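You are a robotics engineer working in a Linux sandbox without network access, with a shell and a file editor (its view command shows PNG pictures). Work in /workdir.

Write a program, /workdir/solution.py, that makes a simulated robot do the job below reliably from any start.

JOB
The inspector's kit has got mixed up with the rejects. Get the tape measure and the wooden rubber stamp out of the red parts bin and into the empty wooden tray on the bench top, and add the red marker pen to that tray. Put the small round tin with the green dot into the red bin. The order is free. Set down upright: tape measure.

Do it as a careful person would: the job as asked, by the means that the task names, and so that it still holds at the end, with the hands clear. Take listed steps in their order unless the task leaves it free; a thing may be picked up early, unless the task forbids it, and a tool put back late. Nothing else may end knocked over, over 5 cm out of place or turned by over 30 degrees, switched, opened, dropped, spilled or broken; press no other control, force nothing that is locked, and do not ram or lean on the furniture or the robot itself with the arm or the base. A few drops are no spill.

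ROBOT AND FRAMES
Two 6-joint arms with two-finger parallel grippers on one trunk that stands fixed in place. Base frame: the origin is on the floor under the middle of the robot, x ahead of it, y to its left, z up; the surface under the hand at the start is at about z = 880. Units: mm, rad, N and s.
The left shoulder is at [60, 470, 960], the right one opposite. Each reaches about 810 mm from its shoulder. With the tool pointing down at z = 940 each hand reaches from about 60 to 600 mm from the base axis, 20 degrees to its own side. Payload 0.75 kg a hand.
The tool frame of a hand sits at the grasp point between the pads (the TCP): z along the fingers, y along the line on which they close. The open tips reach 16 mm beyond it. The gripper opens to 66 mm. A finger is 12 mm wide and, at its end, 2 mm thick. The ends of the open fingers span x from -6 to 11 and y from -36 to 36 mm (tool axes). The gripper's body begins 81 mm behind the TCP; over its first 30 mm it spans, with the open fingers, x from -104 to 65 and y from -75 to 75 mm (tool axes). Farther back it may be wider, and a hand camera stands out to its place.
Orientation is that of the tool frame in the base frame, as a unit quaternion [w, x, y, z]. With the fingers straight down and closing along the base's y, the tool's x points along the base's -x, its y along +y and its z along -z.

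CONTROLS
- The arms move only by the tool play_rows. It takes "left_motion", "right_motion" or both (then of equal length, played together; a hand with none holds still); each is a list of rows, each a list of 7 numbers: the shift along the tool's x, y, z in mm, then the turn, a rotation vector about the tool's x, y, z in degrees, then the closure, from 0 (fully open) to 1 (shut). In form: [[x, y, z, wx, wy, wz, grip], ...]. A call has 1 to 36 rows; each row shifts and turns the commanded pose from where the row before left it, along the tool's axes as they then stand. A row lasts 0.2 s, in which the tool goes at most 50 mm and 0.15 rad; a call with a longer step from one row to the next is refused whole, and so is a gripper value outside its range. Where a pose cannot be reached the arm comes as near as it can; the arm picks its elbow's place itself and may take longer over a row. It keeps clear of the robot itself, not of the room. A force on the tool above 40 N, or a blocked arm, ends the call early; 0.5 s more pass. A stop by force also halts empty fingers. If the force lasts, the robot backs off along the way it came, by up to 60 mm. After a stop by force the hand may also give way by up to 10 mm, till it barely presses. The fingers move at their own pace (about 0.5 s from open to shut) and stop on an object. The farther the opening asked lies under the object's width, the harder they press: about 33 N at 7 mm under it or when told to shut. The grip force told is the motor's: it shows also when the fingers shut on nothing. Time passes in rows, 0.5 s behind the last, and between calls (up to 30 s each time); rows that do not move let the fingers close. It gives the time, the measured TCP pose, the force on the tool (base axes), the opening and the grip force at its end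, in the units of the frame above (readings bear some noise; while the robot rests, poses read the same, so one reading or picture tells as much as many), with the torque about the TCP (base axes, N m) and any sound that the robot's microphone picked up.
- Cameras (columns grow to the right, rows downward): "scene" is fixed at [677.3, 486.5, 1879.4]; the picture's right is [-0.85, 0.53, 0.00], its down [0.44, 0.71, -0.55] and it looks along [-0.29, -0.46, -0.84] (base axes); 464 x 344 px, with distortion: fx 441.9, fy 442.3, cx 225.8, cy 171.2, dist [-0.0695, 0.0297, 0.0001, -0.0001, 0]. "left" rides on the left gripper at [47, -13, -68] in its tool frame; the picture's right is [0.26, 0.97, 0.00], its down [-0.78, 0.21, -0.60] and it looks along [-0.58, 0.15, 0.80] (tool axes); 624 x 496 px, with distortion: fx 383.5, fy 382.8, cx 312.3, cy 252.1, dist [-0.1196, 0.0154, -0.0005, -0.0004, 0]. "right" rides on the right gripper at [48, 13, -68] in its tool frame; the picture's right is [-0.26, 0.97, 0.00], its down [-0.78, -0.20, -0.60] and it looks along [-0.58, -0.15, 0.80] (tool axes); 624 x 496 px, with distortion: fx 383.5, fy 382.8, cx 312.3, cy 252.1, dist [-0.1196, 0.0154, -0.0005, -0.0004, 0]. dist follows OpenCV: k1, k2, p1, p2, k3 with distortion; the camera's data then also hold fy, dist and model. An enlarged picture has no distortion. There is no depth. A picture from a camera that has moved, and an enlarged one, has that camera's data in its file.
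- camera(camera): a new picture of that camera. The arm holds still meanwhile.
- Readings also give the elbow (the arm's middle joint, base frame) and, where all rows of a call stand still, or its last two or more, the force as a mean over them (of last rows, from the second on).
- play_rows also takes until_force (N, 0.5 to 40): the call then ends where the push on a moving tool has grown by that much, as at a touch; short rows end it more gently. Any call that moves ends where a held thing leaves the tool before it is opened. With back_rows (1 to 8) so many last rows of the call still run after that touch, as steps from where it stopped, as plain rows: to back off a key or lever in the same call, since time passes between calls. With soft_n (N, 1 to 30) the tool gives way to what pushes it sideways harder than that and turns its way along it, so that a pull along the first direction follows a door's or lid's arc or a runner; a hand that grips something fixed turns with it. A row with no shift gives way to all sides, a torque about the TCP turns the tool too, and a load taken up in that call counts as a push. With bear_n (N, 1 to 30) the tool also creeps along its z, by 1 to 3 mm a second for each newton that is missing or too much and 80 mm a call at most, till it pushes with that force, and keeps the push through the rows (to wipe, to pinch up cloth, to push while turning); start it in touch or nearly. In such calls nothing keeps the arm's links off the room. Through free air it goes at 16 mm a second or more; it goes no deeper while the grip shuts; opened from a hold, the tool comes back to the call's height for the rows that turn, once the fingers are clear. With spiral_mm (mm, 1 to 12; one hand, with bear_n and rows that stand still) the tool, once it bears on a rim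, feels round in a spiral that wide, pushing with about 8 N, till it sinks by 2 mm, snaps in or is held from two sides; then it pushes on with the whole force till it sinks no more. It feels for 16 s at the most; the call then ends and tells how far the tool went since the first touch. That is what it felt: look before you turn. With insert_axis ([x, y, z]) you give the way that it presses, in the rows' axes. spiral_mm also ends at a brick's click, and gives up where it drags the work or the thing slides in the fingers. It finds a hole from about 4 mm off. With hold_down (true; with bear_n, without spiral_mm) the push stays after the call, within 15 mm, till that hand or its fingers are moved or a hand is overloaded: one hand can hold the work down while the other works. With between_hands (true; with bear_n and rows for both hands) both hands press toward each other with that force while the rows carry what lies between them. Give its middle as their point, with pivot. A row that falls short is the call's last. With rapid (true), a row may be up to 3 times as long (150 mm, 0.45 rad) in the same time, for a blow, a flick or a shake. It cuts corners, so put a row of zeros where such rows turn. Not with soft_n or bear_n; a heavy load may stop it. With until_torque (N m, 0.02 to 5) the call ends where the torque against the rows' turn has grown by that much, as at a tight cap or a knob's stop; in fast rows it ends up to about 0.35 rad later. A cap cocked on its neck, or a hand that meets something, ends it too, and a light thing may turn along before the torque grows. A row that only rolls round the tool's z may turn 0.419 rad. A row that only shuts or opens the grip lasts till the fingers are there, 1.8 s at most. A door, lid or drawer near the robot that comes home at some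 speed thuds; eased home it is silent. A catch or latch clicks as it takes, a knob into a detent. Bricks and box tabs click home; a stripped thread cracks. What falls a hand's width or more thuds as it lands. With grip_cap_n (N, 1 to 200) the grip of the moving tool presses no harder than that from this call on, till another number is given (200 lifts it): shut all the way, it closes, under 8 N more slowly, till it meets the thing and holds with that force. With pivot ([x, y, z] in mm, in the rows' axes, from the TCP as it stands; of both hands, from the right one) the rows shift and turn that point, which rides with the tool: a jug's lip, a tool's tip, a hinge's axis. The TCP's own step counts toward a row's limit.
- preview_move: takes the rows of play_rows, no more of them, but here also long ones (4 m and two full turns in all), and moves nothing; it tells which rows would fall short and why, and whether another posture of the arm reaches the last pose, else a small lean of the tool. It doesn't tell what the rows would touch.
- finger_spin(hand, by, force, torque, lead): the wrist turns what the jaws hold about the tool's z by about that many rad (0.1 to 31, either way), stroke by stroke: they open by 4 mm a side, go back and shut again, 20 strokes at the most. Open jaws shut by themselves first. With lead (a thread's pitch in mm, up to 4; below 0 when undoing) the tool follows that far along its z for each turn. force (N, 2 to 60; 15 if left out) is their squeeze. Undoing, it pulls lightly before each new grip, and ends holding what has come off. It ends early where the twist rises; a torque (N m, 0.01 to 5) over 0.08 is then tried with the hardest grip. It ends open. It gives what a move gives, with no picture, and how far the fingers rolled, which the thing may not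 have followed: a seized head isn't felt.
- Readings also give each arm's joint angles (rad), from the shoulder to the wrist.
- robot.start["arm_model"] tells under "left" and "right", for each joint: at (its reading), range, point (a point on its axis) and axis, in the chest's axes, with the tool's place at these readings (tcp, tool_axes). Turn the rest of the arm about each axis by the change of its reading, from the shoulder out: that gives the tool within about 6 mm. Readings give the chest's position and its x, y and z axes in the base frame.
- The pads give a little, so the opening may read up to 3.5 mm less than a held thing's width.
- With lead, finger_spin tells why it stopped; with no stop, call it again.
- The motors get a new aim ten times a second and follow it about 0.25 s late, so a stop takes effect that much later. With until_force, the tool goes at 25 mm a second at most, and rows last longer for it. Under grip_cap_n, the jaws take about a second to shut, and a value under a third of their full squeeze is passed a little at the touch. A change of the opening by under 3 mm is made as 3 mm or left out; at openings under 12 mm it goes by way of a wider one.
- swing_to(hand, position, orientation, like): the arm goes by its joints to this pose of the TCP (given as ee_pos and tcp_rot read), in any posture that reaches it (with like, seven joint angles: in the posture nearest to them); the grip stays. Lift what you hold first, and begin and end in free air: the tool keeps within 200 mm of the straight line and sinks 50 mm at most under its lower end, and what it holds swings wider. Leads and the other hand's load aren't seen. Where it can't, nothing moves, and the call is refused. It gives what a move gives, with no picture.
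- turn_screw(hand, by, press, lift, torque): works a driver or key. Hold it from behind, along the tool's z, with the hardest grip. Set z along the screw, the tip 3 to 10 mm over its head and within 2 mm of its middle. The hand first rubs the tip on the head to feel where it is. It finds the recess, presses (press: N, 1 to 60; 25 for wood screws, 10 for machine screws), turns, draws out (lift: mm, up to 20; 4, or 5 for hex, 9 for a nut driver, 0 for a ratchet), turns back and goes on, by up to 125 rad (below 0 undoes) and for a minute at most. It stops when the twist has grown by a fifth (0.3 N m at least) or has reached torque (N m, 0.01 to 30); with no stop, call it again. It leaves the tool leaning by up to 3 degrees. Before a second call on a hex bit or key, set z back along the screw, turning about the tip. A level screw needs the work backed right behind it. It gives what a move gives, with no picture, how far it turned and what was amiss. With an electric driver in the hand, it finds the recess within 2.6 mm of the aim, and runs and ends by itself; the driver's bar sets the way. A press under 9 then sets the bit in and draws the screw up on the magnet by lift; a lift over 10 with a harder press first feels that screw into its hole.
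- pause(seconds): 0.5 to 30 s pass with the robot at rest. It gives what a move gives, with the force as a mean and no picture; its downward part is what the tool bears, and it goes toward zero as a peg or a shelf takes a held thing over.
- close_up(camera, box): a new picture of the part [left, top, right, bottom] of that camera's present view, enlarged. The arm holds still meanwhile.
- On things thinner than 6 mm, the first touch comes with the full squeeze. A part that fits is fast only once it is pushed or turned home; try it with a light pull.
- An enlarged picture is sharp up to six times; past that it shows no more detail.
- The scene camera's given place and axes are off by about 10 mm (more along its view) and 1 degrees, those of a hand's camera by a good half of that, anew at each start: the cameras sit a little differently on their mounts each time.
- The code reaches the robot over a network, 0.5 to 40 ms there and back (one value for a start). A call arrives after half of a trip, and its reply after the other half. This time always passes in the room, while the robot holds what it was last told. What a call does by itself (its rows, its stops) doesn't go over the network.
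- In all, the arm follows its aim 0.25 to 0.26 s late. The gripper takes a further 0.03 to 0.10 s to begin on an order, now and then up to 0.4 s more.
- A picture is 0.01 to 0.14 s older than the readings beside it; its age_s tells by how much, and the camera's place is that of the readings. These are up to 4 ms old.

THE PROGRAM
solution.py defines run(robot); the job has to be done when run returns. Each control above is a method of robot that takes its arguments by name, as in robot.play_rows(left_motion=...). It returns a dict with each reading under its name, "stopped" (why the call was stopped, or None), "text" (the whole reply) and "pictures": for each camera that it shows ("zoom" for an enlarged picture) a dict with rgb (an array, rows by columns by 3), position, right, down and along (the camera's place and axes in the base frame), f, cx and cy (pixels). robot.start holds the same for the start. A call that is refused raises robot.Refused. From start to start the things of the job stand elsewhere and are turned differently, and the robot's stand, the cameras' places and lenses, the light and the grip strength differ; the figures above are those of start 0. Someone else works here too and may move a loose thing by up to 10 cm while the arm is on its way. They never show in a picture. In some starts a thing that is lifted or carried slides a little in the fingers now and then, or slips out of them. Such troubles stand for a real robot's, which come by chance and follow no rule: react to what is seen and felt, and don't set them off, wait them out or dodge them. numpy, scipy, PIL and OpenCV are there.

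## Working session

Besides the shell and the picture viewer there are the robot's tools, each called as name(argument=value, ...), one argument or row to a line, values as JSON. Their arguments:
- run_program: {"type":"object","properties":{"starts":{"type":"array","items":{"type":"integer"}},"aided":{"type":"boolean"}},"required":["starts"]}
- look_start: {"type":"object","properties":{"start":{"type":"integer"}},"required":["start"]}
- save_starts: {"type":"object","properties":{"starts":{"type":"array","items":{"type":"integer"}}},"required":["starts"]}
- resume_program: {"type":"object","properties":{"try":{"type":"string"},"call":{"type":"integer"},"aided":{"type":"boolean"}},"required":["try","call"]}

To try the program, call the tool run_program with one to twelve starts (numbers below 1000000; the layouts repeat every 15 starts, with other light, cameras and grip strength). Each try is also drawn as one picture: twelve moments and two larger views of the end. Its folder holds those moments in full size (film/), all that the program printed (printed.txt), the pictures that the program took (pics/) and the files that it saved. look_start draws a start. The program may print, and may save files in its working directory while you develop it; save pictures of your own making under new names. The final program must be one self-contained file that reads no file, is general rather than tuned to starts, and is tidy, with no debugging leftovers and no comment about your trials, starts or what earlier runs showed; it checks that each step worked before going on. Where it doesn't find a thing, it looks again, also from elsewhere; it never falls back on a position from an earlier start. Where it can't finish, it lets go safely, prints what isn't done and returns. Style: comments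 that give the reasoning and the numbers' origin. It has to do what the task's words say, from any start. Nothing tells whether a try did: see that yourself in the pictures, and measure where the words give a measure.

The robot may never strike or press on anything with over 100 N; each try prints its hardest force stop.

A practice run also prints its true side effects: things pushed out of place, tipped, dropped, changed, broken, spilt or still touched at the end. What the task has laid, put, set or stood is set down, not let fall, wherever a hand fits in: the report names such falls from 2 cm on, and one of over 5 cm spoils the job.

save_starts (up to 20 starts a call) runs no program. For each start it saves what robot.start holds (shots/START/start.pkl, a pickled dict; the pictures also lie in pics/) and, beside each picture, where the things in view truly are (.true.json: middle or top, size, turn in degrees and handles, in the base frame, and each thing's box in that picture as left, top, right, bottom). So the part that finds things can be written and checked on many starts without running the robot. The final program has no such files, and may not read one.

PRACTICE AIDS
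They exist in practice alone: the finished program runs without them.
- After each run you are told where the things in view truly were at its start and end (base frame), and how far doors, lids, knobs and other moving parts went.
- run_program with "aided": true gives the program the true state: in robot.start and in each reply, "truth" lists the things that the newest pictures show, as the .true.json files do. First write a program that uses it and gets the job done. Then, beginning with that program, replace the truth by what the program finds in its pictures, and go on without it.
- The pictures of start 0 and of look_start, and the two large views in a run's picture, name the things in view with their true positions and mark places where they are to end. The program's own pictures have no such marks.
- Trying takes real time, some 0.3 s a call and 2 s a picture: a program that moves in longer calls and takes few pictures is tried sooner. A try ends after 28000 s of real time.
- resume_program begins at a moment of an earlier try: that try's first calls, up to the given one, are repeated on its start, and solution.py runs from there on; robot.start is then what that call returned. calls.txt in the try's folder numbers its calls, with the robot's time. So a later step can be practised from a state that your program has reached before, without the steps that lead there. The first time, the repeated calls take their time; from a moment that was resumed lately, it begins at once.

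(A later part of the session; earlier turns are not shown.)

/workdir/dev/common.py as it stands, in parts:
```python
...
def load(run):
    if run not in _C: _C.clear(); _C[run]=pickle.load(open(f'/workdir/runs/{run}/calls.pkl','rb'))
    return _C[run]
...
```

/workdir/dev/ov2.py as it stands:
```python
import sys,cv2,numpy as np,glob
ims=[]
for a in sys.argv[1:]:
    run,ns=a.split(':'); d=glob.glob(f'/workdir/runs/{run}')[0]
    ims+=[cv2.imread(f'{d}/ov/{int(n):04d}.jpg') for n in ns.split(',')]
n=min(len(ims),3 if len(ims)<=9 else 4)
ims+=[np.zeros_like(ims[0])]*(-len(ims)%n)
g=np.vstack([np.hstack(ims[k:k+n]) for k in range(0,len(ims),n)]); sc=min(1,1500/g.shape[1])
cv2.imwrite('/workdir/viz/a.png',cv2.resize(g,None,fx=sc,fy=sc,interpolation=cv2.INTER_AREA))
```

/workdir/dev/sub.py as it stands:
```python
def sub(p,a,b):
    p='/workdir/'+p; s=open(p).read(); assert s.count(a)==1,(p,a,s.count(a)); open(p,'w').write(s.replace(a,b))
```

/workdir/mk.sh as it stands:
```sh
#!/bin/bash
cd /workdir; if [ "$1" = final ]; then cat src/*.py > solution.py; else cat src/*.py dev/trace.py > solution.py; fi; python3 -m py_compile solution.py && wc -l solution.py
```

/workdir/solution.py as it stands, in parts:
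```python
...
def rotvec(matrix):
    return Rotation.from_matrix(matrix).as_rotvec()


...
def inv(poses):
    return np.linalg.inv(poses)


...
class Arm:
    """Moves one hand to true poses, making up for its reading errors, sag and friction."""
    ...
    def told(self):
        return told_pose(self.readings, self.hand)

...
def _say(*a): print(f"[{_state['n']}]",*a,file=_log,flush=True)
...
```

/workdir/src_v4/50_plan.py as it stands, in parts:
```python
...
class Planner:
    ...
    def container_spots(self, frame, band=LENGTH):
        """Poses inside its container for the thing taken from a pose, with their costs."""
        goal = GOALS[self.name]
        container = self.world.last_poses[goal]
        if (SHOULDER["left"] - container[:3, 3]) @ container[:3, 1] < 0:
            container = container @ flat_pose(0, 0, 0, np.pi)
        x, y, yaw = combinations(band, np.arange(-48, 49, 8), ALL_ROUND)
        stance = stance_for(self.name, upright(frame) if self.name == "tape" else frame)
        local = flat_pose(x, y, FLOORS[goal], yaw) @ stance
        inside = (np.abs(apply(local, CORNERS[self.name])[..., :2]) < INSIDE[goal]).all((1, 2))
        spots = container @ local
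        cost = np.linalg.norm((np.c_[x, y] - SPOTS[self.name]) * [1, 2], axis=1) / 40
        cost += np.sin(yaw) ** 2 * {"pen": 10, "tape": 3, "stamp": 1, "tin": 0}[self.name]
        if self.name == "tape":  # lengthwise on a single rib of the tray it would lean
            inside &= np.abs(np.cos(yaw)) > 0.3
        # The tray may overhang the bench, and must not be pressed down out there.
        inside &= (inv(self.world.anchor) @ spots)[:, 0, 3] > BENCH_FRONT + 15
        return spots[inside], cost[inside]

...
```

```bash
cd /workdir && python3 - <<'EOF'
import glob,re
for n in ('tape','stamp','pen','tin'):
    out=[]
    for d in sorted(glob.glob('runs/01[5-8]*')+glob.glob('runs/026*')):
        try: L=open(d+'/trace.txt').read()
        except: continue
        m=re.findall(r'TRUTH %s \[([^\]]*)\] (\S+) (\S+) (\S+)'%n,L); t=re.findall(r'TRUTH tray \[([^\]]*)\] (\S+)',L)
        if m and t:
            rel=(float(m[-1][1])-float(t[-1][1])-90+90)%180-90
            out.append((int(float(m[-1][2])),round(rel),d.split('/')[-1][:3]+':'+d.split('start')[-1]))
    if n in('tape','stamp'): print(n,len(out),'tilted:',[o for o in out if o[0]>2],'\n  yaw rel',sorted(abs(o[1]) for o in out))
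    if n=='tin': print(n,[o for o in out if o[0]>2])
EOF
```

```text
tape 36 tilted: [] 
  yaw rel [0, 0, 0, 0, 0, 0, 1, 1, 1, 1, 1, 1, 2, 2, 2, 3, 5, 13, 14, 14, 14, 15, 15, 16, 16, 16, 16, 16, 16, 16, 46, 60, 60, 60, 80, 90]
stamp 36 tilted: [(17, -90, '026:212')] 
  yaw rel [0, 0, 0, 1, 1, 1, 1, 1, 1, 2, 2, 4, 6, 6, 6, 7, 10, 14, 15, 15, 15, 15, 15, 15, 16, 16, 18, 20, 21, 29, 31, 32, 44, 83, 88, 90]
tin []
```

```bash
cd /workdir && PYTHONPATH=dev python3 - <<'EOF'
from sub import sub
sub('src/50_plan.py','''        if self.name == "tape":  # lengthwise on a single rib of the tray it would lean
''','''        if self.name in ("tape", "stamp"):  # lengthwise on a single rib of the tray they lean
''')
EOF
cd dev && OMP_NUM_THREADS=1 timeout 550 python3 t8.py 'range(15)' > /tmp/t8b.out 2>&1; for f in /tmp/t8.out /tmp/t8b.out; do python3 - $f <<'EOF'
import sys,re
print([ (l.split()[0],[int(c) for c in re.findall(r' c(\d+) ',l)], 'NO' if 'NO PLAN' in l else '') for l in open(sys.argv[1])])
EOF
done
```

```text
[('0', [18, 8, 24, 4], ''), ('1', [2, 7, 5, 4], ''), ('2', [10, 9, 4], ''), ('3', [2, 14, 2, 7, 4], ''), ('4', [2, 9, 39, 4], ''), ('5', [8, 16, 4], ''), ('6', [2, 8, 8, 4], ''), ('7', [3, 6, 4], ''), ('8', [2, 6, 8, 2, 5], ''), ('9', [2, 6, 8, 4], ''), ('10', [2, 14, 2, 13, 5], ''), ('11', [2, 6, 18, 1, 4], ''), ('12', [32, 2, 22, 4], ''), ('13', [9, 10, 2, 5], ''), ('14', [2, 8, 17, 1, 4], '')]
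[('0', [18, 8, 24, 4], ''), ('1', [2, 7, 5, 4], ''), ('2', [9, 13, 4], ''), ('3', [2, 11, 53, 4], ''), ('4', [2, 9, 39, 4], ''), ('5', [8, 16, 4], ''), ('6', [2, 8, 9, 4], ''), ('7', [3, 6, 4], ''), ('8', [2, 6, 8, 2, 5], ''), ('9', [2, 6, 8, 4], ''), ('10', [2, 11, 53, 5], ''), ('11', [2, 6, 18, 1, 4], ''), ('12', [32, 2, 22, 4], ''), ('13', [9, 10, 2, 5], ''), ('14', [2, 8, 17, 1, 4], '')]
```

```bash
cd /workdir && PYTHONPATH=dev python3 - <<'EOF'
from sub import sub
sub('src/50_plan.py','''        if self.name in ("tape", "stamp"):  # lengthwise on a single rib of the tray they lean
            inside &= np.abs(np.cos(yaw)) > 0.3
''','''        # Along a single rib of the tray a thing may lean, which the tape measure must not.
        cost[np.abs(np.cos(yaw)) < 0.3] += {"tape": np.inf, "stamp": 8}.get(self.name, 0)
''')
EOF
cd dev && OMP_NUM_THREADS=1 timeout 550 python3 t8.py 'range(15)' > /tmp/t8b.out 2>&1; for f in /tmp/t8b.out; do python3 - $f <<'EOF'
import sys,re
print([ (l.split()[0],[int(c) for c in re.findall(r' c(\d+) ',l)], 'NO' if 'NO PLAN' in l else '') for l in open(sys.argv[1])])
EOF
done
```

```text
[('0', [18, 8, 24, 4], ''), ('1', [2, 7, 5, 4], ''), ('2', [9, 13, 4], ''), ('3', [2, 14, 2, 15, 4], ''), ('4', [2, 9, 39, 4], ''), ('5', [8, 16, 4], ''), ('6', [2, 8, 9, 4], ''), ('7', [3, 6, 4], ''), ('8', [2, 6, 8, 2, 5], ''), ('9', [2, 6, 8, 4], ''), ('10', [2, 14, 2, 21, 5], ''), ('11', [2, 6, 18, 1, 4], ''), ('12', [32, 2, 22, 4], ''), ('13', [9, 10, 2, 5], ''), ('14', [2, 8, 17, 1, 4], '')]
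```

```bash
cd /workdir && for d in runs/01[0-8]* runs/026*; do [ -f $d/trace.txt ] && grep -A2 "held thing left" $d/trace.txt | grep -E "STOPPED|TRUTH" | sed -E 's/; the commanded.*//; s/STOPPED stopped in//; s/: the held thing left the tool//' | tr '\n' ' ' | sed "s|^|${d#runs/} |" | cut -c1-230 | sed 's/$/\n/'; done | grep -v '^$'
```

```text
012_start16 [69]  row 6 (left hand) [69]    TRUTH tape [402.0, 116.0, 900.0] -112.0 90 884.0 | held-model [ -28.   -4. -116.] tilt 9 gap 0.0 
013_start31 [115]  row 1 (left hand) [115]    TRUTH tin [432.0, 304.0, 887.0] -122.0 0 880.0 | held-model [  3.  -3. -24.] tilt 1 gap 0.0 [131]  row 5 (left hand) [131]    TRUTH tin [430.0, 303.0, 887.0] -123.0 0 880.0 | held-mode
015_start18 [159]  row 5 (left hand) [159]    TRUTH tin [301.0, 300.0, 887.0] -60.0 0 880.0 | held-model [  3.  -2. -95.] tilt 0 gap 0.0 
015_start31 [162]  row 7 (left hand) [162]    TRUTH tin [431.0, 303.0, 887.0] -145.0 0 880.0 | held-model [   1.   -9. -114.] tilt 1 gap 0.0 
016_start38 [60]  row 5 (left hand) [60]    TRUTH tape [379.0, 122.0, 917.0] -91.0 1 884.0 | held-model [  1.   0. -87.] tilt 0 gap 0.0 
018_start104 [115]  row 5 (left hand) [115]    TRUTH tape [382.0, 85.0, 917.0] -81.0 1 884.0 | held-model [  0.  11. -93.] tilt 1 gap 0.0 [162]  row 5 (right hand) [162]    TRUTH tape [304.0, -82.0, 913.0] 118.0 1 880.0 | held-mod
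018_start47 [132]  row 11 (left hand) [132]    TRUTH tin [408.0, 408.0, 887.0] -149.0 0 880.0 | held-model [   4.  253. -161.] tilt 2 gap 0.0 
018_start49 [147]  row 5 (left hand) [147]    TRUTH tin [342.0, 318.0, 887.0] 135.0 0 880.0 | held-model [ -8.   5. -24.] tilt 1 gap 0.0 
026_start210 [93]  row 5 (right hand) [93]    TRUTH tape [293.0, -75.0, 913.0] -87.0 1 880.0 | held-model [  2.  -4. -78.] tilt 1 gap 0.0 
026_start219 [62]  row 4 (left hand) [62]    TRUTH tape [380.0, 123.0, 917.0] -90.0 1 884.0 | held-model [  8.  -1. -78.] tilt 1 gap 0.0 
```

```bash
cd /workdir && cat > dev/exp2.py <<'EOF'

# ---- DEV: staged drop of one thing while it is carried
import fcntl as _fc, json as _js
with open('/tmp/drops.json','r+') as _f:
    _fc.flock(_f,_fc.LOCK_EX); _all=_js.load(_f); _DROP=_all.pop(0) if _all else None
    _f.seek(0); _f.truncate(); _js.dump(_all,_f)
_play=Arm.play; _dstate={'done':False}
def _dplay(s,steps):
    m=s.carrying
    if _DROP and m and not _dstate['done'] and m.name==_DROP[0] and len(steps)>3:
        mode,val=_DROP[1:]
        start=s.aim@inv(reduce(np.matmul,steps)); p0=_dstate.setdefault('p0',s.told[:3,3].copy()); a=start; cut=None
        for j,st in enumerate(steps[:34]):
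            a=a@st; d=a[:3,3]-p0
            if (mode=='up' and d[2]>val) or (mode=='across' and np.hypot(*d[:2])>val): cut=j; break
        if cut is not None:
            _dstate['done']=True; steps=(steps+[np.eye(4)]*3)[:cut+3]
            rows=[[*t[:3,3].tolist(),*np.degrees(rotvec(t[:3,:3])).tolist(),1.0 if j<cut else float(max(0,1-(m.grip.width+12)/66))] for j,t in enumerate(steps)]
            r=s.robot.play_rows(**{s.hand+'_motion':rows[:36]}); s.aim=start@reduce(np.matmul,steps)
            if r['stopped']: s.readings=r; s.aim=s.told
            s.readings=s.robot.play_rows(**{s.hand+'_motion':[[0]*6+[1.0]]*5})
            _say('STAGED DROP',_DROP); print('staged drop',_DROP); return 'staged drop'
    return _play(s,steps)
Arm.play=_dplay
EOF
./mk.sh && cat dev/exp2.py >> solution.py && echo '[["tape","up",90],["tape","across",40],["tape","across",130],["tin","across",80],["stamp","up",70],["tape","across",200],["tin","across",170],["stamp","across",120]]' > /tmp/drops.json && chmod 666 /tmp/drops.json
```

```text
1819 solution.py
```

run_program(
  starts=[220,221,222,223,224,225,226,227],
  aided=true,
)

```text
start 220: the program ran to its end; ended at 502 s after 275 calls; force stops 0; side effects: none; picture: runs/027_start220/film.png
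truly, at the start (base frame, mm): tape measure middle [380.0, 70.0, 917.0], turned -90.0 degrees; wooden tray top [420.0, -130.0, 884.0], turned -90.0 degrees; rubber stamp middle [465.0, 70.0, 923.0], turned -90.0 degrees; marker pen middle [363.0, -269.0, 889.0], turned -179.0 degrees; green-dot desiccant tin middle [369.0, 200.0, 887.0], turned -164.0 degrees; empty wooden tray middle [420.0, -130.0, 893.0], turned -90.0 degrees; bench scale tare button middle [562.0, 370.0, 944.0], slid to -0.0 (shut 0.0, open 2.0); reject bin middle [420.0, 70.0, 942.0], turned -90.0 degrees; metal frame middle [700.0, -300.0, 1045.0], turned -90.0 degrees; brass cartridge middle [592.0, -300.0, 897.0], turned 3.0 degrees; brass cartridge middle [614.0, -300.0, 897.0], turned 3.0 degrees; left bench drawer middle [399.0, 450.0, 752.0], slid to 0.0 (shut 0.0, open 360.0)
truly, at the end (base frame, mm): tape measure middle [408.0, -113.0, 922.0], turned -14.0 degrees; wooden tray top [421.0, -131.0, 884.0], turned -90.0 degrees; rubber stamp middle [497.0, -107.0, 928.0], turned -70.0 degrees; marker pen middle [416.0, -152.0, 898.0], turned -179.0 degrees; green-dot desiccant tin middle [427.0, 43.0, 891.0], turned -163.0 degrees; reject bin top [420.0, 70.0, 884.0], turned -90.0 degrees; bench scale tare button middle [562.0, 370.0, 944.0], slid to -0.0 (shut 0.0, open 2.0); brass cartridge middle [592.0, -560.0, 893.0], turned 3.0 degrees; brass cartridge middle [592.0, -300.0, 897.0], turned 3.0 degrees; brass cartridge middle [613.0, -560.0, 893.0], turned 3.0 degrees; right bench drawer middle [399.0, -450.0, 752.0], slid to 0.0 (shut 0.0, open 360.0); left bench drawer middle [399.0, 450.0, 752.0], slid to 0.0 (shut 0.0, open 360.0); metal frame middle [700.0, -300.0, 1045.0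], turned -90.0 degrees; brass cartridge middle [614.0, -300.0, 897.0], turned 3.0 degrees; brass cartridge middle [635.0, -560.0, 893.0], turned 3.0 degrees; brass cartridge middle [635.0, -300.0, 897.0], turned 3.0 degrees
truly, parts that move: bench scale tare button slides from 0 (shut) to 2 (open) mm: -0 at the start, -0 to -0 on the way, -0 at the end; left bench drawer slides from 0 (shut) to 360 (open) mm: 0 at the start, 0 to 0 on the way, 0 at the end; right bench drawer slides from 0 (shut) to 360 (open) mm: 0 at the start, 0 to 0 on the way, 0 at the end
the marker pen is not between the fingers
staged drop ['stamp', 'up', 70]
the rubber stamp slipped out of the fingers

start 221: the program ran to its end; ended at 496 s after 254 calls; force stops 5, the hardest at 40 N; side effects: spent tin was dropped, not set down; green-dot desiccant tin was let fall 15 cm into its place; picture: runs/027_start221/film.png
truly, at the start (base frame, mm): tape measure middle [380.0, 70.0, 917.0], turned -90.0 degrees; wooden tray top [351.0, -192.0, 884.0], turned 146.0 degrees; rubber stamp middle [465.0, 70.0, 923.0], turned -90.0 degrees; marker pen middle [457.0, -427.0, 889.0], turned 97.0 degrees; green-dot desiccant tin middle [446.0, 283.0, 887.0], turned -27.0 degrees; empty wooden tray middle [351.0, -192.0, 893.0], turned 146.0 degrees; bench scale tare button middle [562.0, 370.0, 944.0], slid to -0.0 (shut 0.0, open 2.0); reject bin middle [420.0, 70.0, 942.0], turned -90.0 degrees; metal frame middle [700.0, -300.0, 1045.0], turned -90.0 degrees; brass cartridge middle [592.0, -300.0, 897.0], turned 3.0 degrees; brass cartridge middle [614.0, -300.0, 897.0], turned 3.0 degrees; left bench drawer middle [399.0, 450.0, 752.0], slid to 0.0 (shut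 0.0, open 360.0)
truly, at the end (base frame, mm): tape measure middle [361.0, -133.0, 922.0], turned -124.0 degrees; wooden tray top [352.0, -191.0, 884.0], turned 146.0 degrees; rubber stamp middle [309.0, -198.0, 928.0], turned -125.0 degrees; marker pen middle [375.0, -197.0, 898.0], turned -125.0 degrees; green-dot desiccant tin middle [419.0, 103.0, 891.0], turned 51.0 degrees; reject bin top [420.0, 70.0, 884.0], turned -90.0 degrees; bench scale tare button middle [562.0, 370.0, 944.0], slid to -0.0 (shut 0.0, open 2.0); empty wooden tray middle [352.0, -191.0, 893.0], turned 146.0 degrees; brass cartridge middle [592.0, -300.0, 897.0], turned 3.0 degrees; brass cartridge middle [592.0, -560.0, 893.0], turned 3.0 degrees; brass cartridge middle [613.0, -560.0, 893.0], turned 3.0 degrees; right bench drawer middle [399.0, -450.0, 752.0], slid to 0.0 (shut 0.0, open 360.0); left bench drawer middle [399.0, 450.0, 752.0], slid to 0.0 (shut 0.0, open 360.0); metal frame middle [700.0, -300.0, 1045.0], turned -90.0 degrees; brass cartridge middle [614.0, -300.0, 897.0], turned 3.0 degrees; brass cartridge middle [635.0, -300.0, 897.0], turned 3.0 degrees
truly, parts that move: bench scale tare button slides from 0 (shut) to 2 (open) mm: -0 at the start, -0 to -0 on the way, -0 at the end; left bench drawer slides from 0 (shut) to 360 (open) mm: 0 at the start, 0 to 0 on the way, 0 at the end; right bench drawer slides from 0 (shut) to 360 (open) mm: 0 at the start, 0 to 0 on the way, 0 at the end; can lid turns from 0 (shut) to 103 (open) degrees: 103 at the start, 103 to 103 on the way, 103 at the end
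staged drop ['tin', 'across', 170]
the tin slipped out of the fingers
Not done: the marker pen was not seen in its place in the tray.
Not done: the rubber stamp was not seen in its place in the tray.
Not done: the tape measure was not seen in its place in the tray.
Not done: the tin was not seen in its place in the bin.

start 222: the program ran to its end; ended at 377 s after 195 calls; force stops 0; side effects: stamp was dropped, not set down; picture: runs/027_start222/film.png
truly, at the start (base frame, mm): tape measure middle [380.0, 70.0, 917.0], turned -90.0 degrees; wooden tray top [405.0, -110.0, 884.0], turned 92.0 degrees; rubber stamp middle [465.0, 70.0, 923.0], turned -90.0 degrees; marker pen middle [299.0, -297.0, 889.0], turned -109.0 degrees; green-dot desiccant tin middle [438.0, 367.0, 887.0], turned 128.0 degrees; reject bin top [420.0, 70.0, 884.0], turned -90.0 degrees; empty wooden tray middle [405.0, -110.0, 893.0], turned 92.0 degrees; bench scale tare button middle [561.0, 370.0, 944.0], slid to -0.0 (shut 0.0, open 2.0); reject bin middle [420.0, 70.0, 942.0], turned -90.0 degrees; left bench drawer middle [399.0, 450.0, 752.0], slid to 0.0 (shut 0.0, open 360.0)
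truly, at the end (base frame, mm): tape measure middle [325.0, -101.0, 922.0], turned -56.0 degrees; wooden tray top [405.0, -110.0, 884.0], turned 92.0 degrees; rubber stamp middle [412.0, -94.0, 904.0], turned 91.0 degrees; marker pen middle [403.0, -149.0, 899.0], turned -159.0 degrees; green-dot desiccant tin middle [438.0, 367.0, 887.0], turned 128.0 degrees; reject bin top [420.0, 70.0, 884.0], turned -90.0 degrees; empty wooden tray middle [405.0, -110.0, 893.0], turned 92.0 degrees; reject bin middle [420.0, 70.0, 942.0], turned -90.0 degrees; brass cartridge middle [614.0, -300.0, 897.0], turned 3.0 degrees; brass cartridge middle [592.0, -300.0, 897.0], turned 3.0 degrees; lot card middle [600.0, 640.0, 881.0], turned -90.0 degrees
truly, parts that move: bench scale tare button slides from 0 (shut) to 2 (open) mm: -0 at the start, -0 to -0 on the way, -0 at the end; left bench drawer slides from 0 (shut) to 360 (open) mm: 0 at the start, 0 to 0 on the way, 0 at the end; right bench drawer slides from 0 (shut) to 360 (open) mm: 0 at the start, 0 to 0 on the way, 0 at the end
staged drop ['stamp', 'across', 120]
the rubber stamp slipped out of the fingers
the fingers missed the rubber stamp
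the rubber stamp is not where it was
n run
    job.work()
    ~~~~~~~~^^
  File "solution.py", line 1703, in work
    move = self.next_move()
  File "solution.py", line 1781, in new
    try: r=old(s,*a,**k)
           ~~~^^^^^^^^^^
  File "solution.py", line 1686, in next_move
    move = "tape" in known and rescue_move(self.world) or next_move(self.world, known)
                                                          ~~~~~~~~~^^^^^^^^^^^^^^^^^^^
  File "solution.py", line 1281, in next_move
    for first, *others in permutations(names):
        ^^^^^^^^^^^^^^
ValueError: not enough values to unpack (expected at least 1, got 0)

start 223: the program ran to its end; ended at 359 s after 182 calls; force stops 0; side effects: spent tin was dropped, not set down; green-dot desiccant tin was let fall 15 cm into its place; picture: runs/027_start223/film.png
truly, at the start (base frame, mm): tape measure middle [380.0, 120.0, 917.0], turned -90.0 degrees; wooden tray top [389.0, -76.0, 884.0], turned 84.0 degrees; rubber stamp middle [465.0, 120.0, 923.0], turned -90.0 degrees; marker pen middle [416.0, -222.0, 889.0], turned -26.0 degrees; green-dot desiccant tin middle [471.0, 260.0, 887.0], turned -11.0 degrees; reject bin top [420.0, 120.0, 884.0], turned -90.0 degrees; reject bin middle [420.0, 120.0, 942.0], turned -90.0 degrees; empty wooden tray middle [389.0, -76.0, 893.0], turned 84.0 degrees; brass cartridge middle [592.0, -510.0, 893.0], turned 3.0 degrees; brass cartridge middle [614.0, -510.0, 893.0], turned 3.0 degrees; right bench drawer middle [399.0, -400.0, 752.0], slid to 0.0 (shut 0.0, open 360.0); brass cartridge middle [635.0, -510.0, 893.0], turned 3.0 degrees; brass cartridge middle [592.0, -250.0, 897.0], turned 3.0 degrees; brass cartridge middle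 [657.0, -510.0, 893.0], turned 3.0 degrees
truly, at the end (base frame, mm): tape measure middle [328.0, -39.0, 922.0], turned 175.0 degrees; wooden tray top [389.0, -76.0, 884.0], turned 84.0 degrees; rubber stamp middle [414.0, -56.0, 928.0], turned -151.0 degrees; marker pen middle [380.0, -98.0, 898.0], turned -6.0 degrees; green-dot desiccant tin middle [435.0, 418.0, 887.0], turned 60.0 degrees; reject bin top [420.0, 120.0, 884.0], turned -90.0 degrees; empty wooden tray middle [389.0, -76.0, 893.0], turned 84.0 degrees; reject bin middle [420.0, 120.0, 942.0], turned -90.0 degrees; bench scale tare button middle [561.0, 420.0, 944.0], slid to -0.0 (shut 0.0, open 2.0); metal frame middle [700.0, -250.0, 1045.0], turned -90.0 degrees; brass cartridge middle [614.0, -250.0, 897.0], turned 3.0 degrees; brass cartridge middle [592.0, -250.0, 897.0], turned 3.0 degrees; brass cartridge middle [657.0, -250.0, 897.0], turned 3.0 degrees; brass cartridge middle [635.0, -250.0, 897.0], turned 3.0 degrees; left bench drawer middle [399.0, 500.0, 752.0], slid to 0.0 (shut 0.0, open 360.0); brass cartridge middle [700.0, -250.0, 897.0], turned 3.0 degrees
truly, parts that move: right bench drawer slides from 0 (shut) to 360 (open) mm: 0 at the start, 0 to 0 on the way, 0 at the end; bench scale tare button slides from 0 (shut) to 2 (open) mm: -0 at the start, -0 to -0 on the way, -0 at the end; left bench drawer slides from 0 (shut) to 360 (open) mm: 0 at the start, 0 to 0 on the way, 0 at the end
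staged drop ['tin', 'across', 80]
the tin slipped out of the fingers
n run
    job.work()
    ~~~~~~~~^^
  File "solution.py", line 1703, in work
    move = self.next_move()
  File "solution.py", line 1781, in new
    try: r=old(s,*a,**k)
           ~~~^^^^^^^^^^
  File "solution.py", line 1686, in next_move
    move = "tape" in known and rescue_move(self.world) or next_move(self.world, known)
                                                          ~~~~~~~~~^^^^^^^^^^^^^^^^^^^
  File "solution.py", line 1281, in next_move
    for first, *others in permutations(names):
        ^^^^^^^^^^^^^^
ValueError: not enough values to unpack (expected at least 1, got 0)

start 224: the program ran to its end; ended at 420 s after 185 calls; force stops 0; side effects: tape measure tipped; tape measure is still touched; tape measure was dropped, not set down; picture: runs/027_start224/film.png
truly, at the start (base frame, mm): tape measure middle [380.0, 70.0, 917.0], turned -90.0 degrees; wooden tray top [377.0, -188.0, 884.0], turned -68.0 degrees; rubber stamp middle [465.0, 70.0, 923.0], turned -90.0 degrees; marker pen middle [314.0, -380.0, 889.0], turned 32.0 degrees; green-dot desiccant tin middle [343.0, 364.0, 887.0], turned -27.0 degrees; reject bin top [420.0, 70.0, 884.0], turned -90.0 degrees; empty wooden tray middle [377.0, -188.0, 893.0], turned -68.0 degrees; bench scale tare button middle [562.0, 370.0, 944.0], slid to -0.0 (shut 0.0, open 2.0); reject bin middle [420.0, 70.0, 942.0], turned -90.0 degrees; left bench drawer middle [399.0, 450.0, 752.0], slid to 0.0 (shut 0.0, open 360.0)
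truly, at the end (base frame, mm): tape measure middle [-80.0, 133.0, 867.0], turned -171.0 degrees; wooden tray top [377.0, -188.0, 884.0], turned -68.0 degrees; rubber stamp middle [312.0, -200.0, 928.0], turned -145.0 degrees; marker pen middle [382.0, -212.0, 898.0], turned 22.0 degrees; green-dot desiccant tin middle [343.0, 364.0, 887.0], turned -27.0 degrees; reject bin top [420.0, 69.0, 884.0], turned -90.0 degrees; empty wooden tray middle [377.0, -188.0, 893.0], turned -68.0 degrees; reject bin middle [420.0, 69.0, 942.0], turned -90.0 degrees; bench scale tare button middle [562.0, 370.0, 944.0], slid to -0.0 (shut 0.0, open 2.0); metal frame middle [700.0, -300.0, 1045.0], turned -90.0 degrees; brass cartridge middle [614.0, -300.0, 897.0], turned 3.0 degrees; brass cartridge middle [592.0, -300.0, 897.0], turned 3.0 degrees; brass cartridge middle [657.0, -300.0, 897.0], turned 3.0 degrees; brass cartridge middle [700.0, -300.0, 897.0], turned 3.0 degrees; brass cartridge middle [678.0, -300.0, 897.0], turned 3.0 degrees; full wooden tray middle [700.0, -300.0, 897.0], turned -90.0 degrees
truly, parts that move: bench scale tare button slides from 0 (shut) to 2 (open) mm: -0 at the start, -0 to -0 on the way, -0 at the end; left bench drawer slides from 0 (shut) to 360 (open) mm: 0 at the start, 0 to 0 on the way, 0 at the end; right bench drawer slides from 0 (shut) to 360 (open) mm: 0 at the start, 0 to 0 on the way, 0 at the end
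staged drop ['tape', 'across', 130]
the tape measure slipped out of the fingers
n run
    job.work()
    ~~~~~~~~^^
  File "solution.py", line 1703, in work
    move = self.next_move()
  File "solution.py", line 1781, in new
    try: r=old(s,*a,**k)
           ~~~^^^^^^^^^^
  File "solution.py", line 1686, in next_move
    move = "tape" in known and rescue_move(self.world) or next_move(self.world, known)
                                                          ~~~~~~~~~^^^^^^^^^^^^^^^^^^^
  File "solution.py", line 1281, in next_move
    for first, *others in permutations(names):
        ^^^^^^^^^^^^^^
ValueError: not enough values to unpack (expected at least 1, got 0)

start 225: the program ran to its end; ended at 340 s after 187 calls; force stops 0; side effects: none; picture: runs/027_start225/film.png
truly, at the start (base frame, mm): tape measure middle [380.0, 70.0, 917.0], turned -90.0 degrees; wooden tray top [449.0, -99.0, 884.0], turned 91.0 degrees; rubber stamp middle [465.0, 70.0, 923.0], turned -90.0 degrees; marker pen middle [453.0, -427.0, 889.0], turned 83.0 degrees; green-dot desiccant tin middle [296.0, 277.0, 887.0], turned -125.0 degrees; reject bin top [420.0, 70.0, 884.0], turned -90.0 degrees; bench scale tare button middle [561.0, 370.0, 944.0], slid to -0.0 (shut 0.0, open 2.0); brass cartridge middle [592.0, -560.0, 893.0], turned 3.0 degrees; brass cartridge middle [614.0, -560.0, 893.0], turned 3.0 degrees; right bench drawer middle [399.0, -450.0, 752.0], slid to 0.0 (shut 0.0, open 360.0); left bench drawer middle [399.0, 450.0, 752.0], slid to 0.0 (shut 0.0, open 360.0); brass cartridge middle [592.0, -300.0, 897.0], turned 3.0 degrees; metal frame middle [700.0, -300.0, 1045.0], turned -90.0 degrees; brass cartridge middle [635.0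, -560.0, 893.0], turned 3.0 degrees; lot card middle [600.0, 640.0, 881.0], turned -90.0 degrees; brass cartridge middle [614.0, -300.0, 897.0], turned 3.0 degrees
truly, at the end (base frame, mm): tape measure middle [469.0, -83.0, 922.0], turned 0.0 degrees; wooden tray top [449.0, -99.0, 884.0], turned 91.0 degrees; rubber stamp middle [384.0, -78.0, 928.0], turned -163.0 degrees; marker pen middle [444.0, -121.0, 898.0], turned -180.0 degrees; green-dot desiccant tin middle [423.0, 53.0, 891.0], turned -95.0 degrees; reject bin top [416.0, 69.0, 884.0], turned -90.0 degrees; bench scale tare button middle [561.0, 370.0, 944.0], slid to -0.0 (shut 0.0, open 2.0); brass cartridge middle [592.0, -300.0, 897.0], turned 3.0 degrees; brass cartridge middle [592.0, -560.0, 893.0], turned 3.0 degrees; brass cartridge middle [614.0, -560.0, 893.0], turned 3.0 degrees; right bench drawer middle [399.0, -450.0, 752.0], slid to 0.0 (shut 0.0, open 360.0); left bench drawer middle [399.0, 450.0, 752.0], slid to 0.0 (shut 0.0, open 360.0); metal frame middle [700.0, -300.0, 1045.0], turned -90.0 degrees; brass cartridge middle [614.0, -300.0, 897.0], turned 3.0 degrees; brass cartridge middle [635.0, -300.0, 897.0], turned 3.0 degrees; brass cartridge middle [635.0, -560.0, 893.0], turned 3.0 degrees
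truly, parts that move: bench scale tare button slides from 0 (shut) to 2 (open) mm: -0 at the start, -0 to -0 on the way, -0 at the end; right bench drawer slides from 0 (shut) to 360 (open) mm: 0 at the start, 0 to 0 on the way, 0 at the end; left bench drawer slides from 0 (shut) to 360 (open) mm: 0 at the start, 0 to 0 on the way, 0 at the end
the marker pen is not between the fingers

start 226: the program ran to its end; ended at 364 s after 197 calls; force stops 0; side effects: none; picture: runs/027_start226/film.png
truly, at the start (base frame, mm): tape measure middle [430.0, 120.0, 917.0], turned -90.0 degrees; wooden tray top [399.0, -90.0, 884.0], turned 89.0 degrees; rubber stamp middle [515.0, 120.0, 923.0], turned -90.0 degrees; marker pen middle [409.0, -300.0, 889.0], turned 69.0 degrees; green-dot desiccant tin middle [434.0, 305.0, 887.0], turned -132.0 degrees; reject bin top [470.0, 120.0, 884.0], turned -90.0 degrees; empty wooden tray middle [399.0, -90.0, 893.0], turned 89.0 degrees; reject bin middle [470.0, 120.0, 942.0], turned -90.0 degrees
truly, at the end (base frame, mm): tape measure middle [405.0, -66.0, 922.0], turned -19.0 degrees; wooden tray top [399.0, -90.0, 884.0], turned 89.0 degrees; rubber stamp middle [320.0, -68.0, 928.0], turned -127.0 degrees; marker pen middle [408.0, -114.0, 898.0], turned -1.0 degrees; green-dot desiccant tin middle [462.0, 89.0, 891.0], turned -175.0 degrees; reject bin top [468.0, 120.0, 884.0], turned -90.0 degrees; reject bin middle [468.0, 120.0, 942.0], turned -90.0 degrees; right bench drawer middle [449.0, -400.0, 752.0], slid to 0.0 (shut 0.0, open 360.0); brass cartridge middle [642.0, -510.0, 893.0], turned 3.0 degrees; left bench drawer middle [449.0, 500.0, 752.0], slid to 0.0 (shut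 0.0, open 360.0); brass cartridge middle [664.0, -510.0, 893.0], turned 3.0 degrees; brass cartridge middle [642.0, -250.0, 897.0], turned 3.0 degrees
truly, parts that move: right bench drawer slides from 0 (shut) to 360 (open) mm: 0 at the start, 0 to 0 on the way, 0 at the end; bench scale tare button slides from 0 (shut) to 2 (open) mm: -0 at the start, -0 to -0 on the way, -0 at the end; left bench drawer slides from 0 (shut) to 360 (open) mm: 0 at the start, 0 to 0 on the way, 0 at the end
staged drop ['tape', 'up', 90]
the tape measure slipped out of the fingers
the tin lies otherwise than planned for

start 227: the program ran to its end; ended at 277 s after 140 calls; force stops 0; side effects: tape measure tipped; tape measure was dropped, not set down; picture: runs/027_start227/film.png
truly, at the start (base frame, mm): tape measure middle [380.0, 120.0, 917.0], turned -90.0 degrees; wooden tray top [395.0, -69.0, 884.0], turned 76.0 degrees; rubber stamp middle [465.0, 120.0, 923.0], turned -90.0 degrees; marker pen middle [305.0, -327.0, 889.0], turned -4.0 degrees; green-dot desiccant tin middle [329.0, 369.0, 887.0], turned -78.0 degrees; reject bin top [420.0, 120.0, 884.0], turned -90.0 degrees; reject bin middle [420.0, 120.0, 942.0], turned -90.0 degrees; brass cartridge middle [592.0, -510.0, 893.0], turned 3.0 degrees; empty wooden tray middle [395.0, -69.0, 893.0], turned 76.0 degrees; brass cartridge middle [614.0, -510.0, 893.0], turned 3.0 degrees; right bench drawer middle [399.0, -400.0, 752.0], slid to 0.0 (shut 0.0, open 360.0); brass cartridge middle [635.0, -510.0, 893.0], turned 3.0 degrees; brass cartridge middle [592.0, -250.0, 897.0], turned 3.0 degrees; brass cartridge middle [657.0, -510.0, 893.0], turned 3.0 degrees
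truly, at the end (base frame, mm): tape measure middle [342.0, 155.0, 900.0], turned -106.0 degrees; wooden tray top [395.0, -69.0, 884.0], turned 76.0 degrees; rubber stamp middle [346.0, -23.0, 928.0], turned 168.0 degrees; marker pen middle [386.0, -89.0, 898.0], turned -13.0 degrees; green-dot desiccant tin middle [421.0, 104.0, 891.0], turned -68.0 degrees; reject bin top [416.0, 122.0, 884.0], turned -90.0 degrees; bench scale tare button middle [561.0, 420.0, 944.0], slid to -0.0 (shut 0.0, open 2.0); brass cartridge middle [592.0, -510.0, 893.0], turned 3.0 degrees; brass cartridge middle [614.0, -510.0, 893.0], turned 3.0 degrees; reject bin middle [416.0, 122.0, 942.0], turned -90.0 degrees; right bench drawer middle [399.0, -400.0, 752.0], slid to 0.0 (shut 0.0, open 360.0); left bench drawer middle [399.0, 500.0, 752.0], slid to 0.0 (shut 0.0, open 360.0); brass cartridge middle [592.0, -250.0, 897.0], turned 3.0 degrees; brass cartridge middle [635.0, -510.0, 893.0], turned 3.0 degrees; brass cartridge middle [657.0, -510.0, 893.0], turned 3.0 degrees; metal frame middle [700.0, -250.0, 1045.0], turned -90.0 degrees
truly, parts that move: right bench drawer slides from 0 (shut) to 360 (open) mm: 0 at the start, 0 to 0 on the way, 0 at the end; left bench drawer slides from 0 (shut) to 360 (open) mm: 0 at the start, 0 to 0 on the way, 0 at the end; bench scale tare button slides from 0 (shut) to 2 (open) mm: -0 at the start, -0 to -0 on the way, -0 at the end
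staged drop ['tape', 'across', 40]
the tape measure slipped out of the fingers
Not done: the tape measure was not seen in its place in the tray.
```

```bash
cd /workdir && grep -n "permutations(names)" -B4 solution_019.py | head -8; for s in 221 223; do echo "== $s"; sed -n '/STAGED/,$p' runs/027_start$s/trace.txt | grep -v " move \| opening " | cut -c1-150 | head -32; grep -B3 STAGED runs/027_start$s/trace.txt | cut -c1-150; done
```

```text
1218-    """The first move of the cheapest plan for these things; None if none can be moved. Only a
1219-    small part of the tray may be in an arm's reach, and the first thing must not block it for
1220-    the second, so each order is tried with the first thing in each quarter of the tray."""
1221-    plans = []
1222:    for first, *others in permutations(names):
== 221
[190] STAGED DROP ['tin', 'across', 170]
[190] SETBACK reach the tin slipped out of the fingers
[195] look left [ 327.7   66.  1140.5] yaw-0 lean4 side-6 gap 65.9 n=1 med=0.00 bin [418.6  69.9] -0 tray [ 348. -192.] 55
[195]    sight tape [ 357.1 -133.4  922.5] -130 tilt 0 q1.94 s0.81 
[195]    missing tin
[198] look left [ 323.6  433.9 1146.7] yaw-75 lean1 side-1 gap 65.9 n=1 med=0.00 bin [418.6  69.9] -0 tray [ 348.1 -192. ] 55
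[198]    sight stamp [ 307.7 -195.4  928. ] 67 tilt 0 q0.88 s0.56 
[198]    missing tin
[200] look right [ 320.1 -451.  1150.2] yaw75 lean-0 side0 gap 65.7 n=1 med=0.00 bin [418.8  70.1] -0 tray [ 348.4 -191.4] 55
[200]    sight pen [ 373.6 -197.4  898. ] -125 tilt 0 q2.54 s1.00 
[200]    sight stamp [ 306.1 -198.3  928. ] 59 tilt 0 q1.07 s1.00 
[200]    sight tape [ 361.9 -125.3  922.5] -122 tilt 0 q2.17 s1.00 
[200]    missing tin
[204] look left [ 338.9   91.1 1137.1] yaw-0 lean1 side-3 gap 65.9 n=1 med=0.00 bin [418.6  70. ] -0 tray [ 348.6 -191.3] 55
[204]    sight tape [ 358.1 -133.2  922.5] -132 tilt 0 q2.13 s0.48 
[204]    missing tin
[209] look right [ 268.8 -210.9 1135.3] yaw-0 lean0 side0 gap 65.7 n=1 med=0.00 bin [418.4  70.2] -0 tray [ 348.9 -191.7] 55
[209]    sight pen [ 373.1 -197.2  898. ] -125 tilt 0 q2.56 s1.00 
[209]    sight stamp [ 306.5 -197.7  928. ] 63 tilt 0 q1.23 s1.00 
[209]    sight tape [ 358.9 -137.6  922.5] -138 tilt 0 q2.04 s0.89 
[209]    missing tin
[214] look left [ 330.   298.1 1142.3] yaw-0 lean-10 side0 gap 65.9 n=1 med=0.00 bin [418.3  69.9] -0 tray [ 348.9 -191.7] 55
[214]    missing tin
[219] look right [ 328.7 -299.8 1141.1] yaw0 lean-10 side0 gap 65.7 n=1 med=0.00 bin [418.1  69.8] -0 tray [ 348.4 -192.2] 55
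[219]    sight pen [ 372.9 -197.1  898. ] -125 tilt 0 q2.58 s0.51 
[219]    sight stamp [ 305.5 -197.2  928. ] 61 tilt 0 q1.29 s1.00 
[219]    sight tape [ 357.9 -131.1  922.5] -119 tilt 0 q2.27 s1.00 
[219]    missing tin
[225] look left [ 401.6  300.2 1139.4] yaw90 lean-10 side0 gap 65.9 n=1 med=0.00 bin [418.1  69.8] -0 tray [ 348.4 -192.2] 55
[225]    missing tin
[230] look right [ 400.9 -299.4 1141.1] yaw-90 lean-10 side-0 gap 65.7 n=1 med=0.00 bin [418.2  70.1] -0 tray [ 348.4 -191.5] 55
[230]    sight pen [ 374.3 -196.2  898. ] -126 tilt 0 q2.66 s0.31 
[188] move left [ 444.1  281.7 1055.2] yaw-45 lean14 side-0 err [ 1.9  4.3 -0.5] 0.8deg calls 1 gap 49.3 F [ -2.  -1. -10.]
[189] TEXT heard: thud
[189]    TRUTH tin [419.0, 103.0, 891.0] 51.0 180 884.0 | held-model [  11.   58. -161.] tilt 1 gap 64.3
[190] STAGED DROP ['tin', 'across', 170]
== 223
[127] STAGED DROP ['tin', 'across', 80]
[127] SETBACK reach the tin slipped out of the fingers
[132] look left [ 338.9  153.9 1137.4] yaw0 lean0 side-0 gap 65.9 n=1 med=0.00 bin [421.4 122.7] 1 tray [393.7 -73.4] -5
[132]    sight stamp [425.8 -65.1 928. ] 35 tilt 0 q0.94 s0.34 
[132]    sight tape [336.4 -32.5 922.5] 168 tilt 0 q1.18 s0.35 
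[132]    missing tin
[135] look left [ 320.1  429.9 1145.8] yaw-75 lean0 side-1 gap 65.9 n=1 med=0.00 bin [421.7 122.5] 1 tray [393.6 -73.6] -5
[135]    missing tin
[137] look right [ 319.3 -450.5 1149.6] yaw75 lean-0 side0 gap 65.5 n=1 med=0.00 bin [421.5 122.2] 0 tray [393.  -73.7] -5
[137]    sight pen [384.3 -95.1 898. ] -5 tilt 0 q1.98 s1.00 
[137]    sight stamp [418.1 -55.4 928. ] 35 tilt 0 q1.09 s0.95 
[137]    sight tape [331.6 -35.9 922.5] 176 tilt 0 q2.17 s1.00 
[137]    missing tin
[141] look left [ 340.4  142.9 1132.8] yaw-0 lean-0 side0 gap 65.9 n=1 med=0.00 bin [421.4 122.2] 0 tray [392.9 -73.6] -5
[141]    sight stamp [424.  -64.8 928. ] 34 tilt 0 q0.88 s0.49 
[141]    sight tape [336.  -33.8 922.5] 167 tilt 0 q1.24 s0.41 
[141]    missing tin
[146] look right [ 312.2  -92.5 1132.4] yaw0 lean-0 side-1 gap 65.5 n=1 med=0.00 bin [421.4 122.3] 0 tray [392.8 -74.1] -5
[146]    sight pen [385.3 -95.8 898. ] -6 tilt 0 q2.34 s1.00 
[146]    sight stamp [418.9 -54.2 928. ] 28 tilt 0 q1.17 s1.00 
[146]    sight tape [332.4 -39.3 922.5] 174 tilt 0 q2.61 s1.00 
[146]    missing tin
[151] look left [ 325.   301.5 1146.7] yaw-1 lean-9 side-0 gap 65.9 n=1 med=0.00 bin [421.7 122.1] 0 tray [392.9 -74.1] -5
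[151]    missing tin
[155] look right [ 330.2 -299.6 1139.6] yaw-0 lean-10 side-0 gap 65.5 n=1 med=0.00 bin [421.7 122.1] 0 tray [392.9 -74.2] -5
[155]    sight pen [384.8 -96.4 898. ] -6 tilt 0 q2.63 s0.29 
[155]    missing tin
[159] look left [ 397.3  301.1 1146.4] yaw89 lean-10 side-1 gap 65.9 n=1 med=0.00 bin [421.7 122.1] 0 tray [392.9 -74.2] -5
[159]    missing tin
[163] look right [ 400.9 -299.1 1139.8] yaw-90 lean-10 side-0 gap 65.5 n=1 med=0.00 bin [421.7 122.1] 0 tray [392.9 -74.2] -5
[163]    missing tin
[169] look left [ 400.6  151.3 1142.4] yaw-90 lean-3 side7 gap 65.9 n=1 med=0.00 bin [422.2 122.4] 0 tray [393.  -74.2] -5
[125] move left [ 467.1  262.  1055.2] yaw-45 lean24 side-0 err [ 2.9  1.5 -0.2] 0.2deg calls 1 gap 50.3 F [  1.  -1. -10.]
[126] TEXT heard: thud
[126]    TRUTH tin [435.0, 418.0, 887.0] 60.0 180 880.0 | held-model [  16.  283. -162.] tilt 0 gap 64.3
[127] STAGED DROP ['tin', 'across', 80]
```

```bash
cd /workdir && tail -22 runs/027_start221/trace.txt | grep -v " move \| opening " | cut -c1-170; python3 dev/ov2.py 027_start221:195,204,214 027_start223:135,151,159
```

```text
[241] landmarks bin [418.1  70. ] -0
[241] look right [ 399.6 -148.6 1140.4] yaw89 lean-3 side-7 gap 65.7 n=1 med=0.00 bin [418.1  70. ] -0 NO tray
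[247] landmarks bin [417.8  69.3] -0
[247] look left [ 398.7  102.3 1144.5] yaw90 lean-14 side-3 gap 65.9 n=1 med=0.00 bin [417.8  69.3] -0 NO tray
[252] landmarks bin [417.9  69.6] -0
[252] look right [ 400.  -100.4 1141.2] yaw-90 lean-13 side3 gap 65.7 n=1 med=0.00 bin [417.9  69.6] -0 NO tray
[252] === END
[254] end 546 s
```

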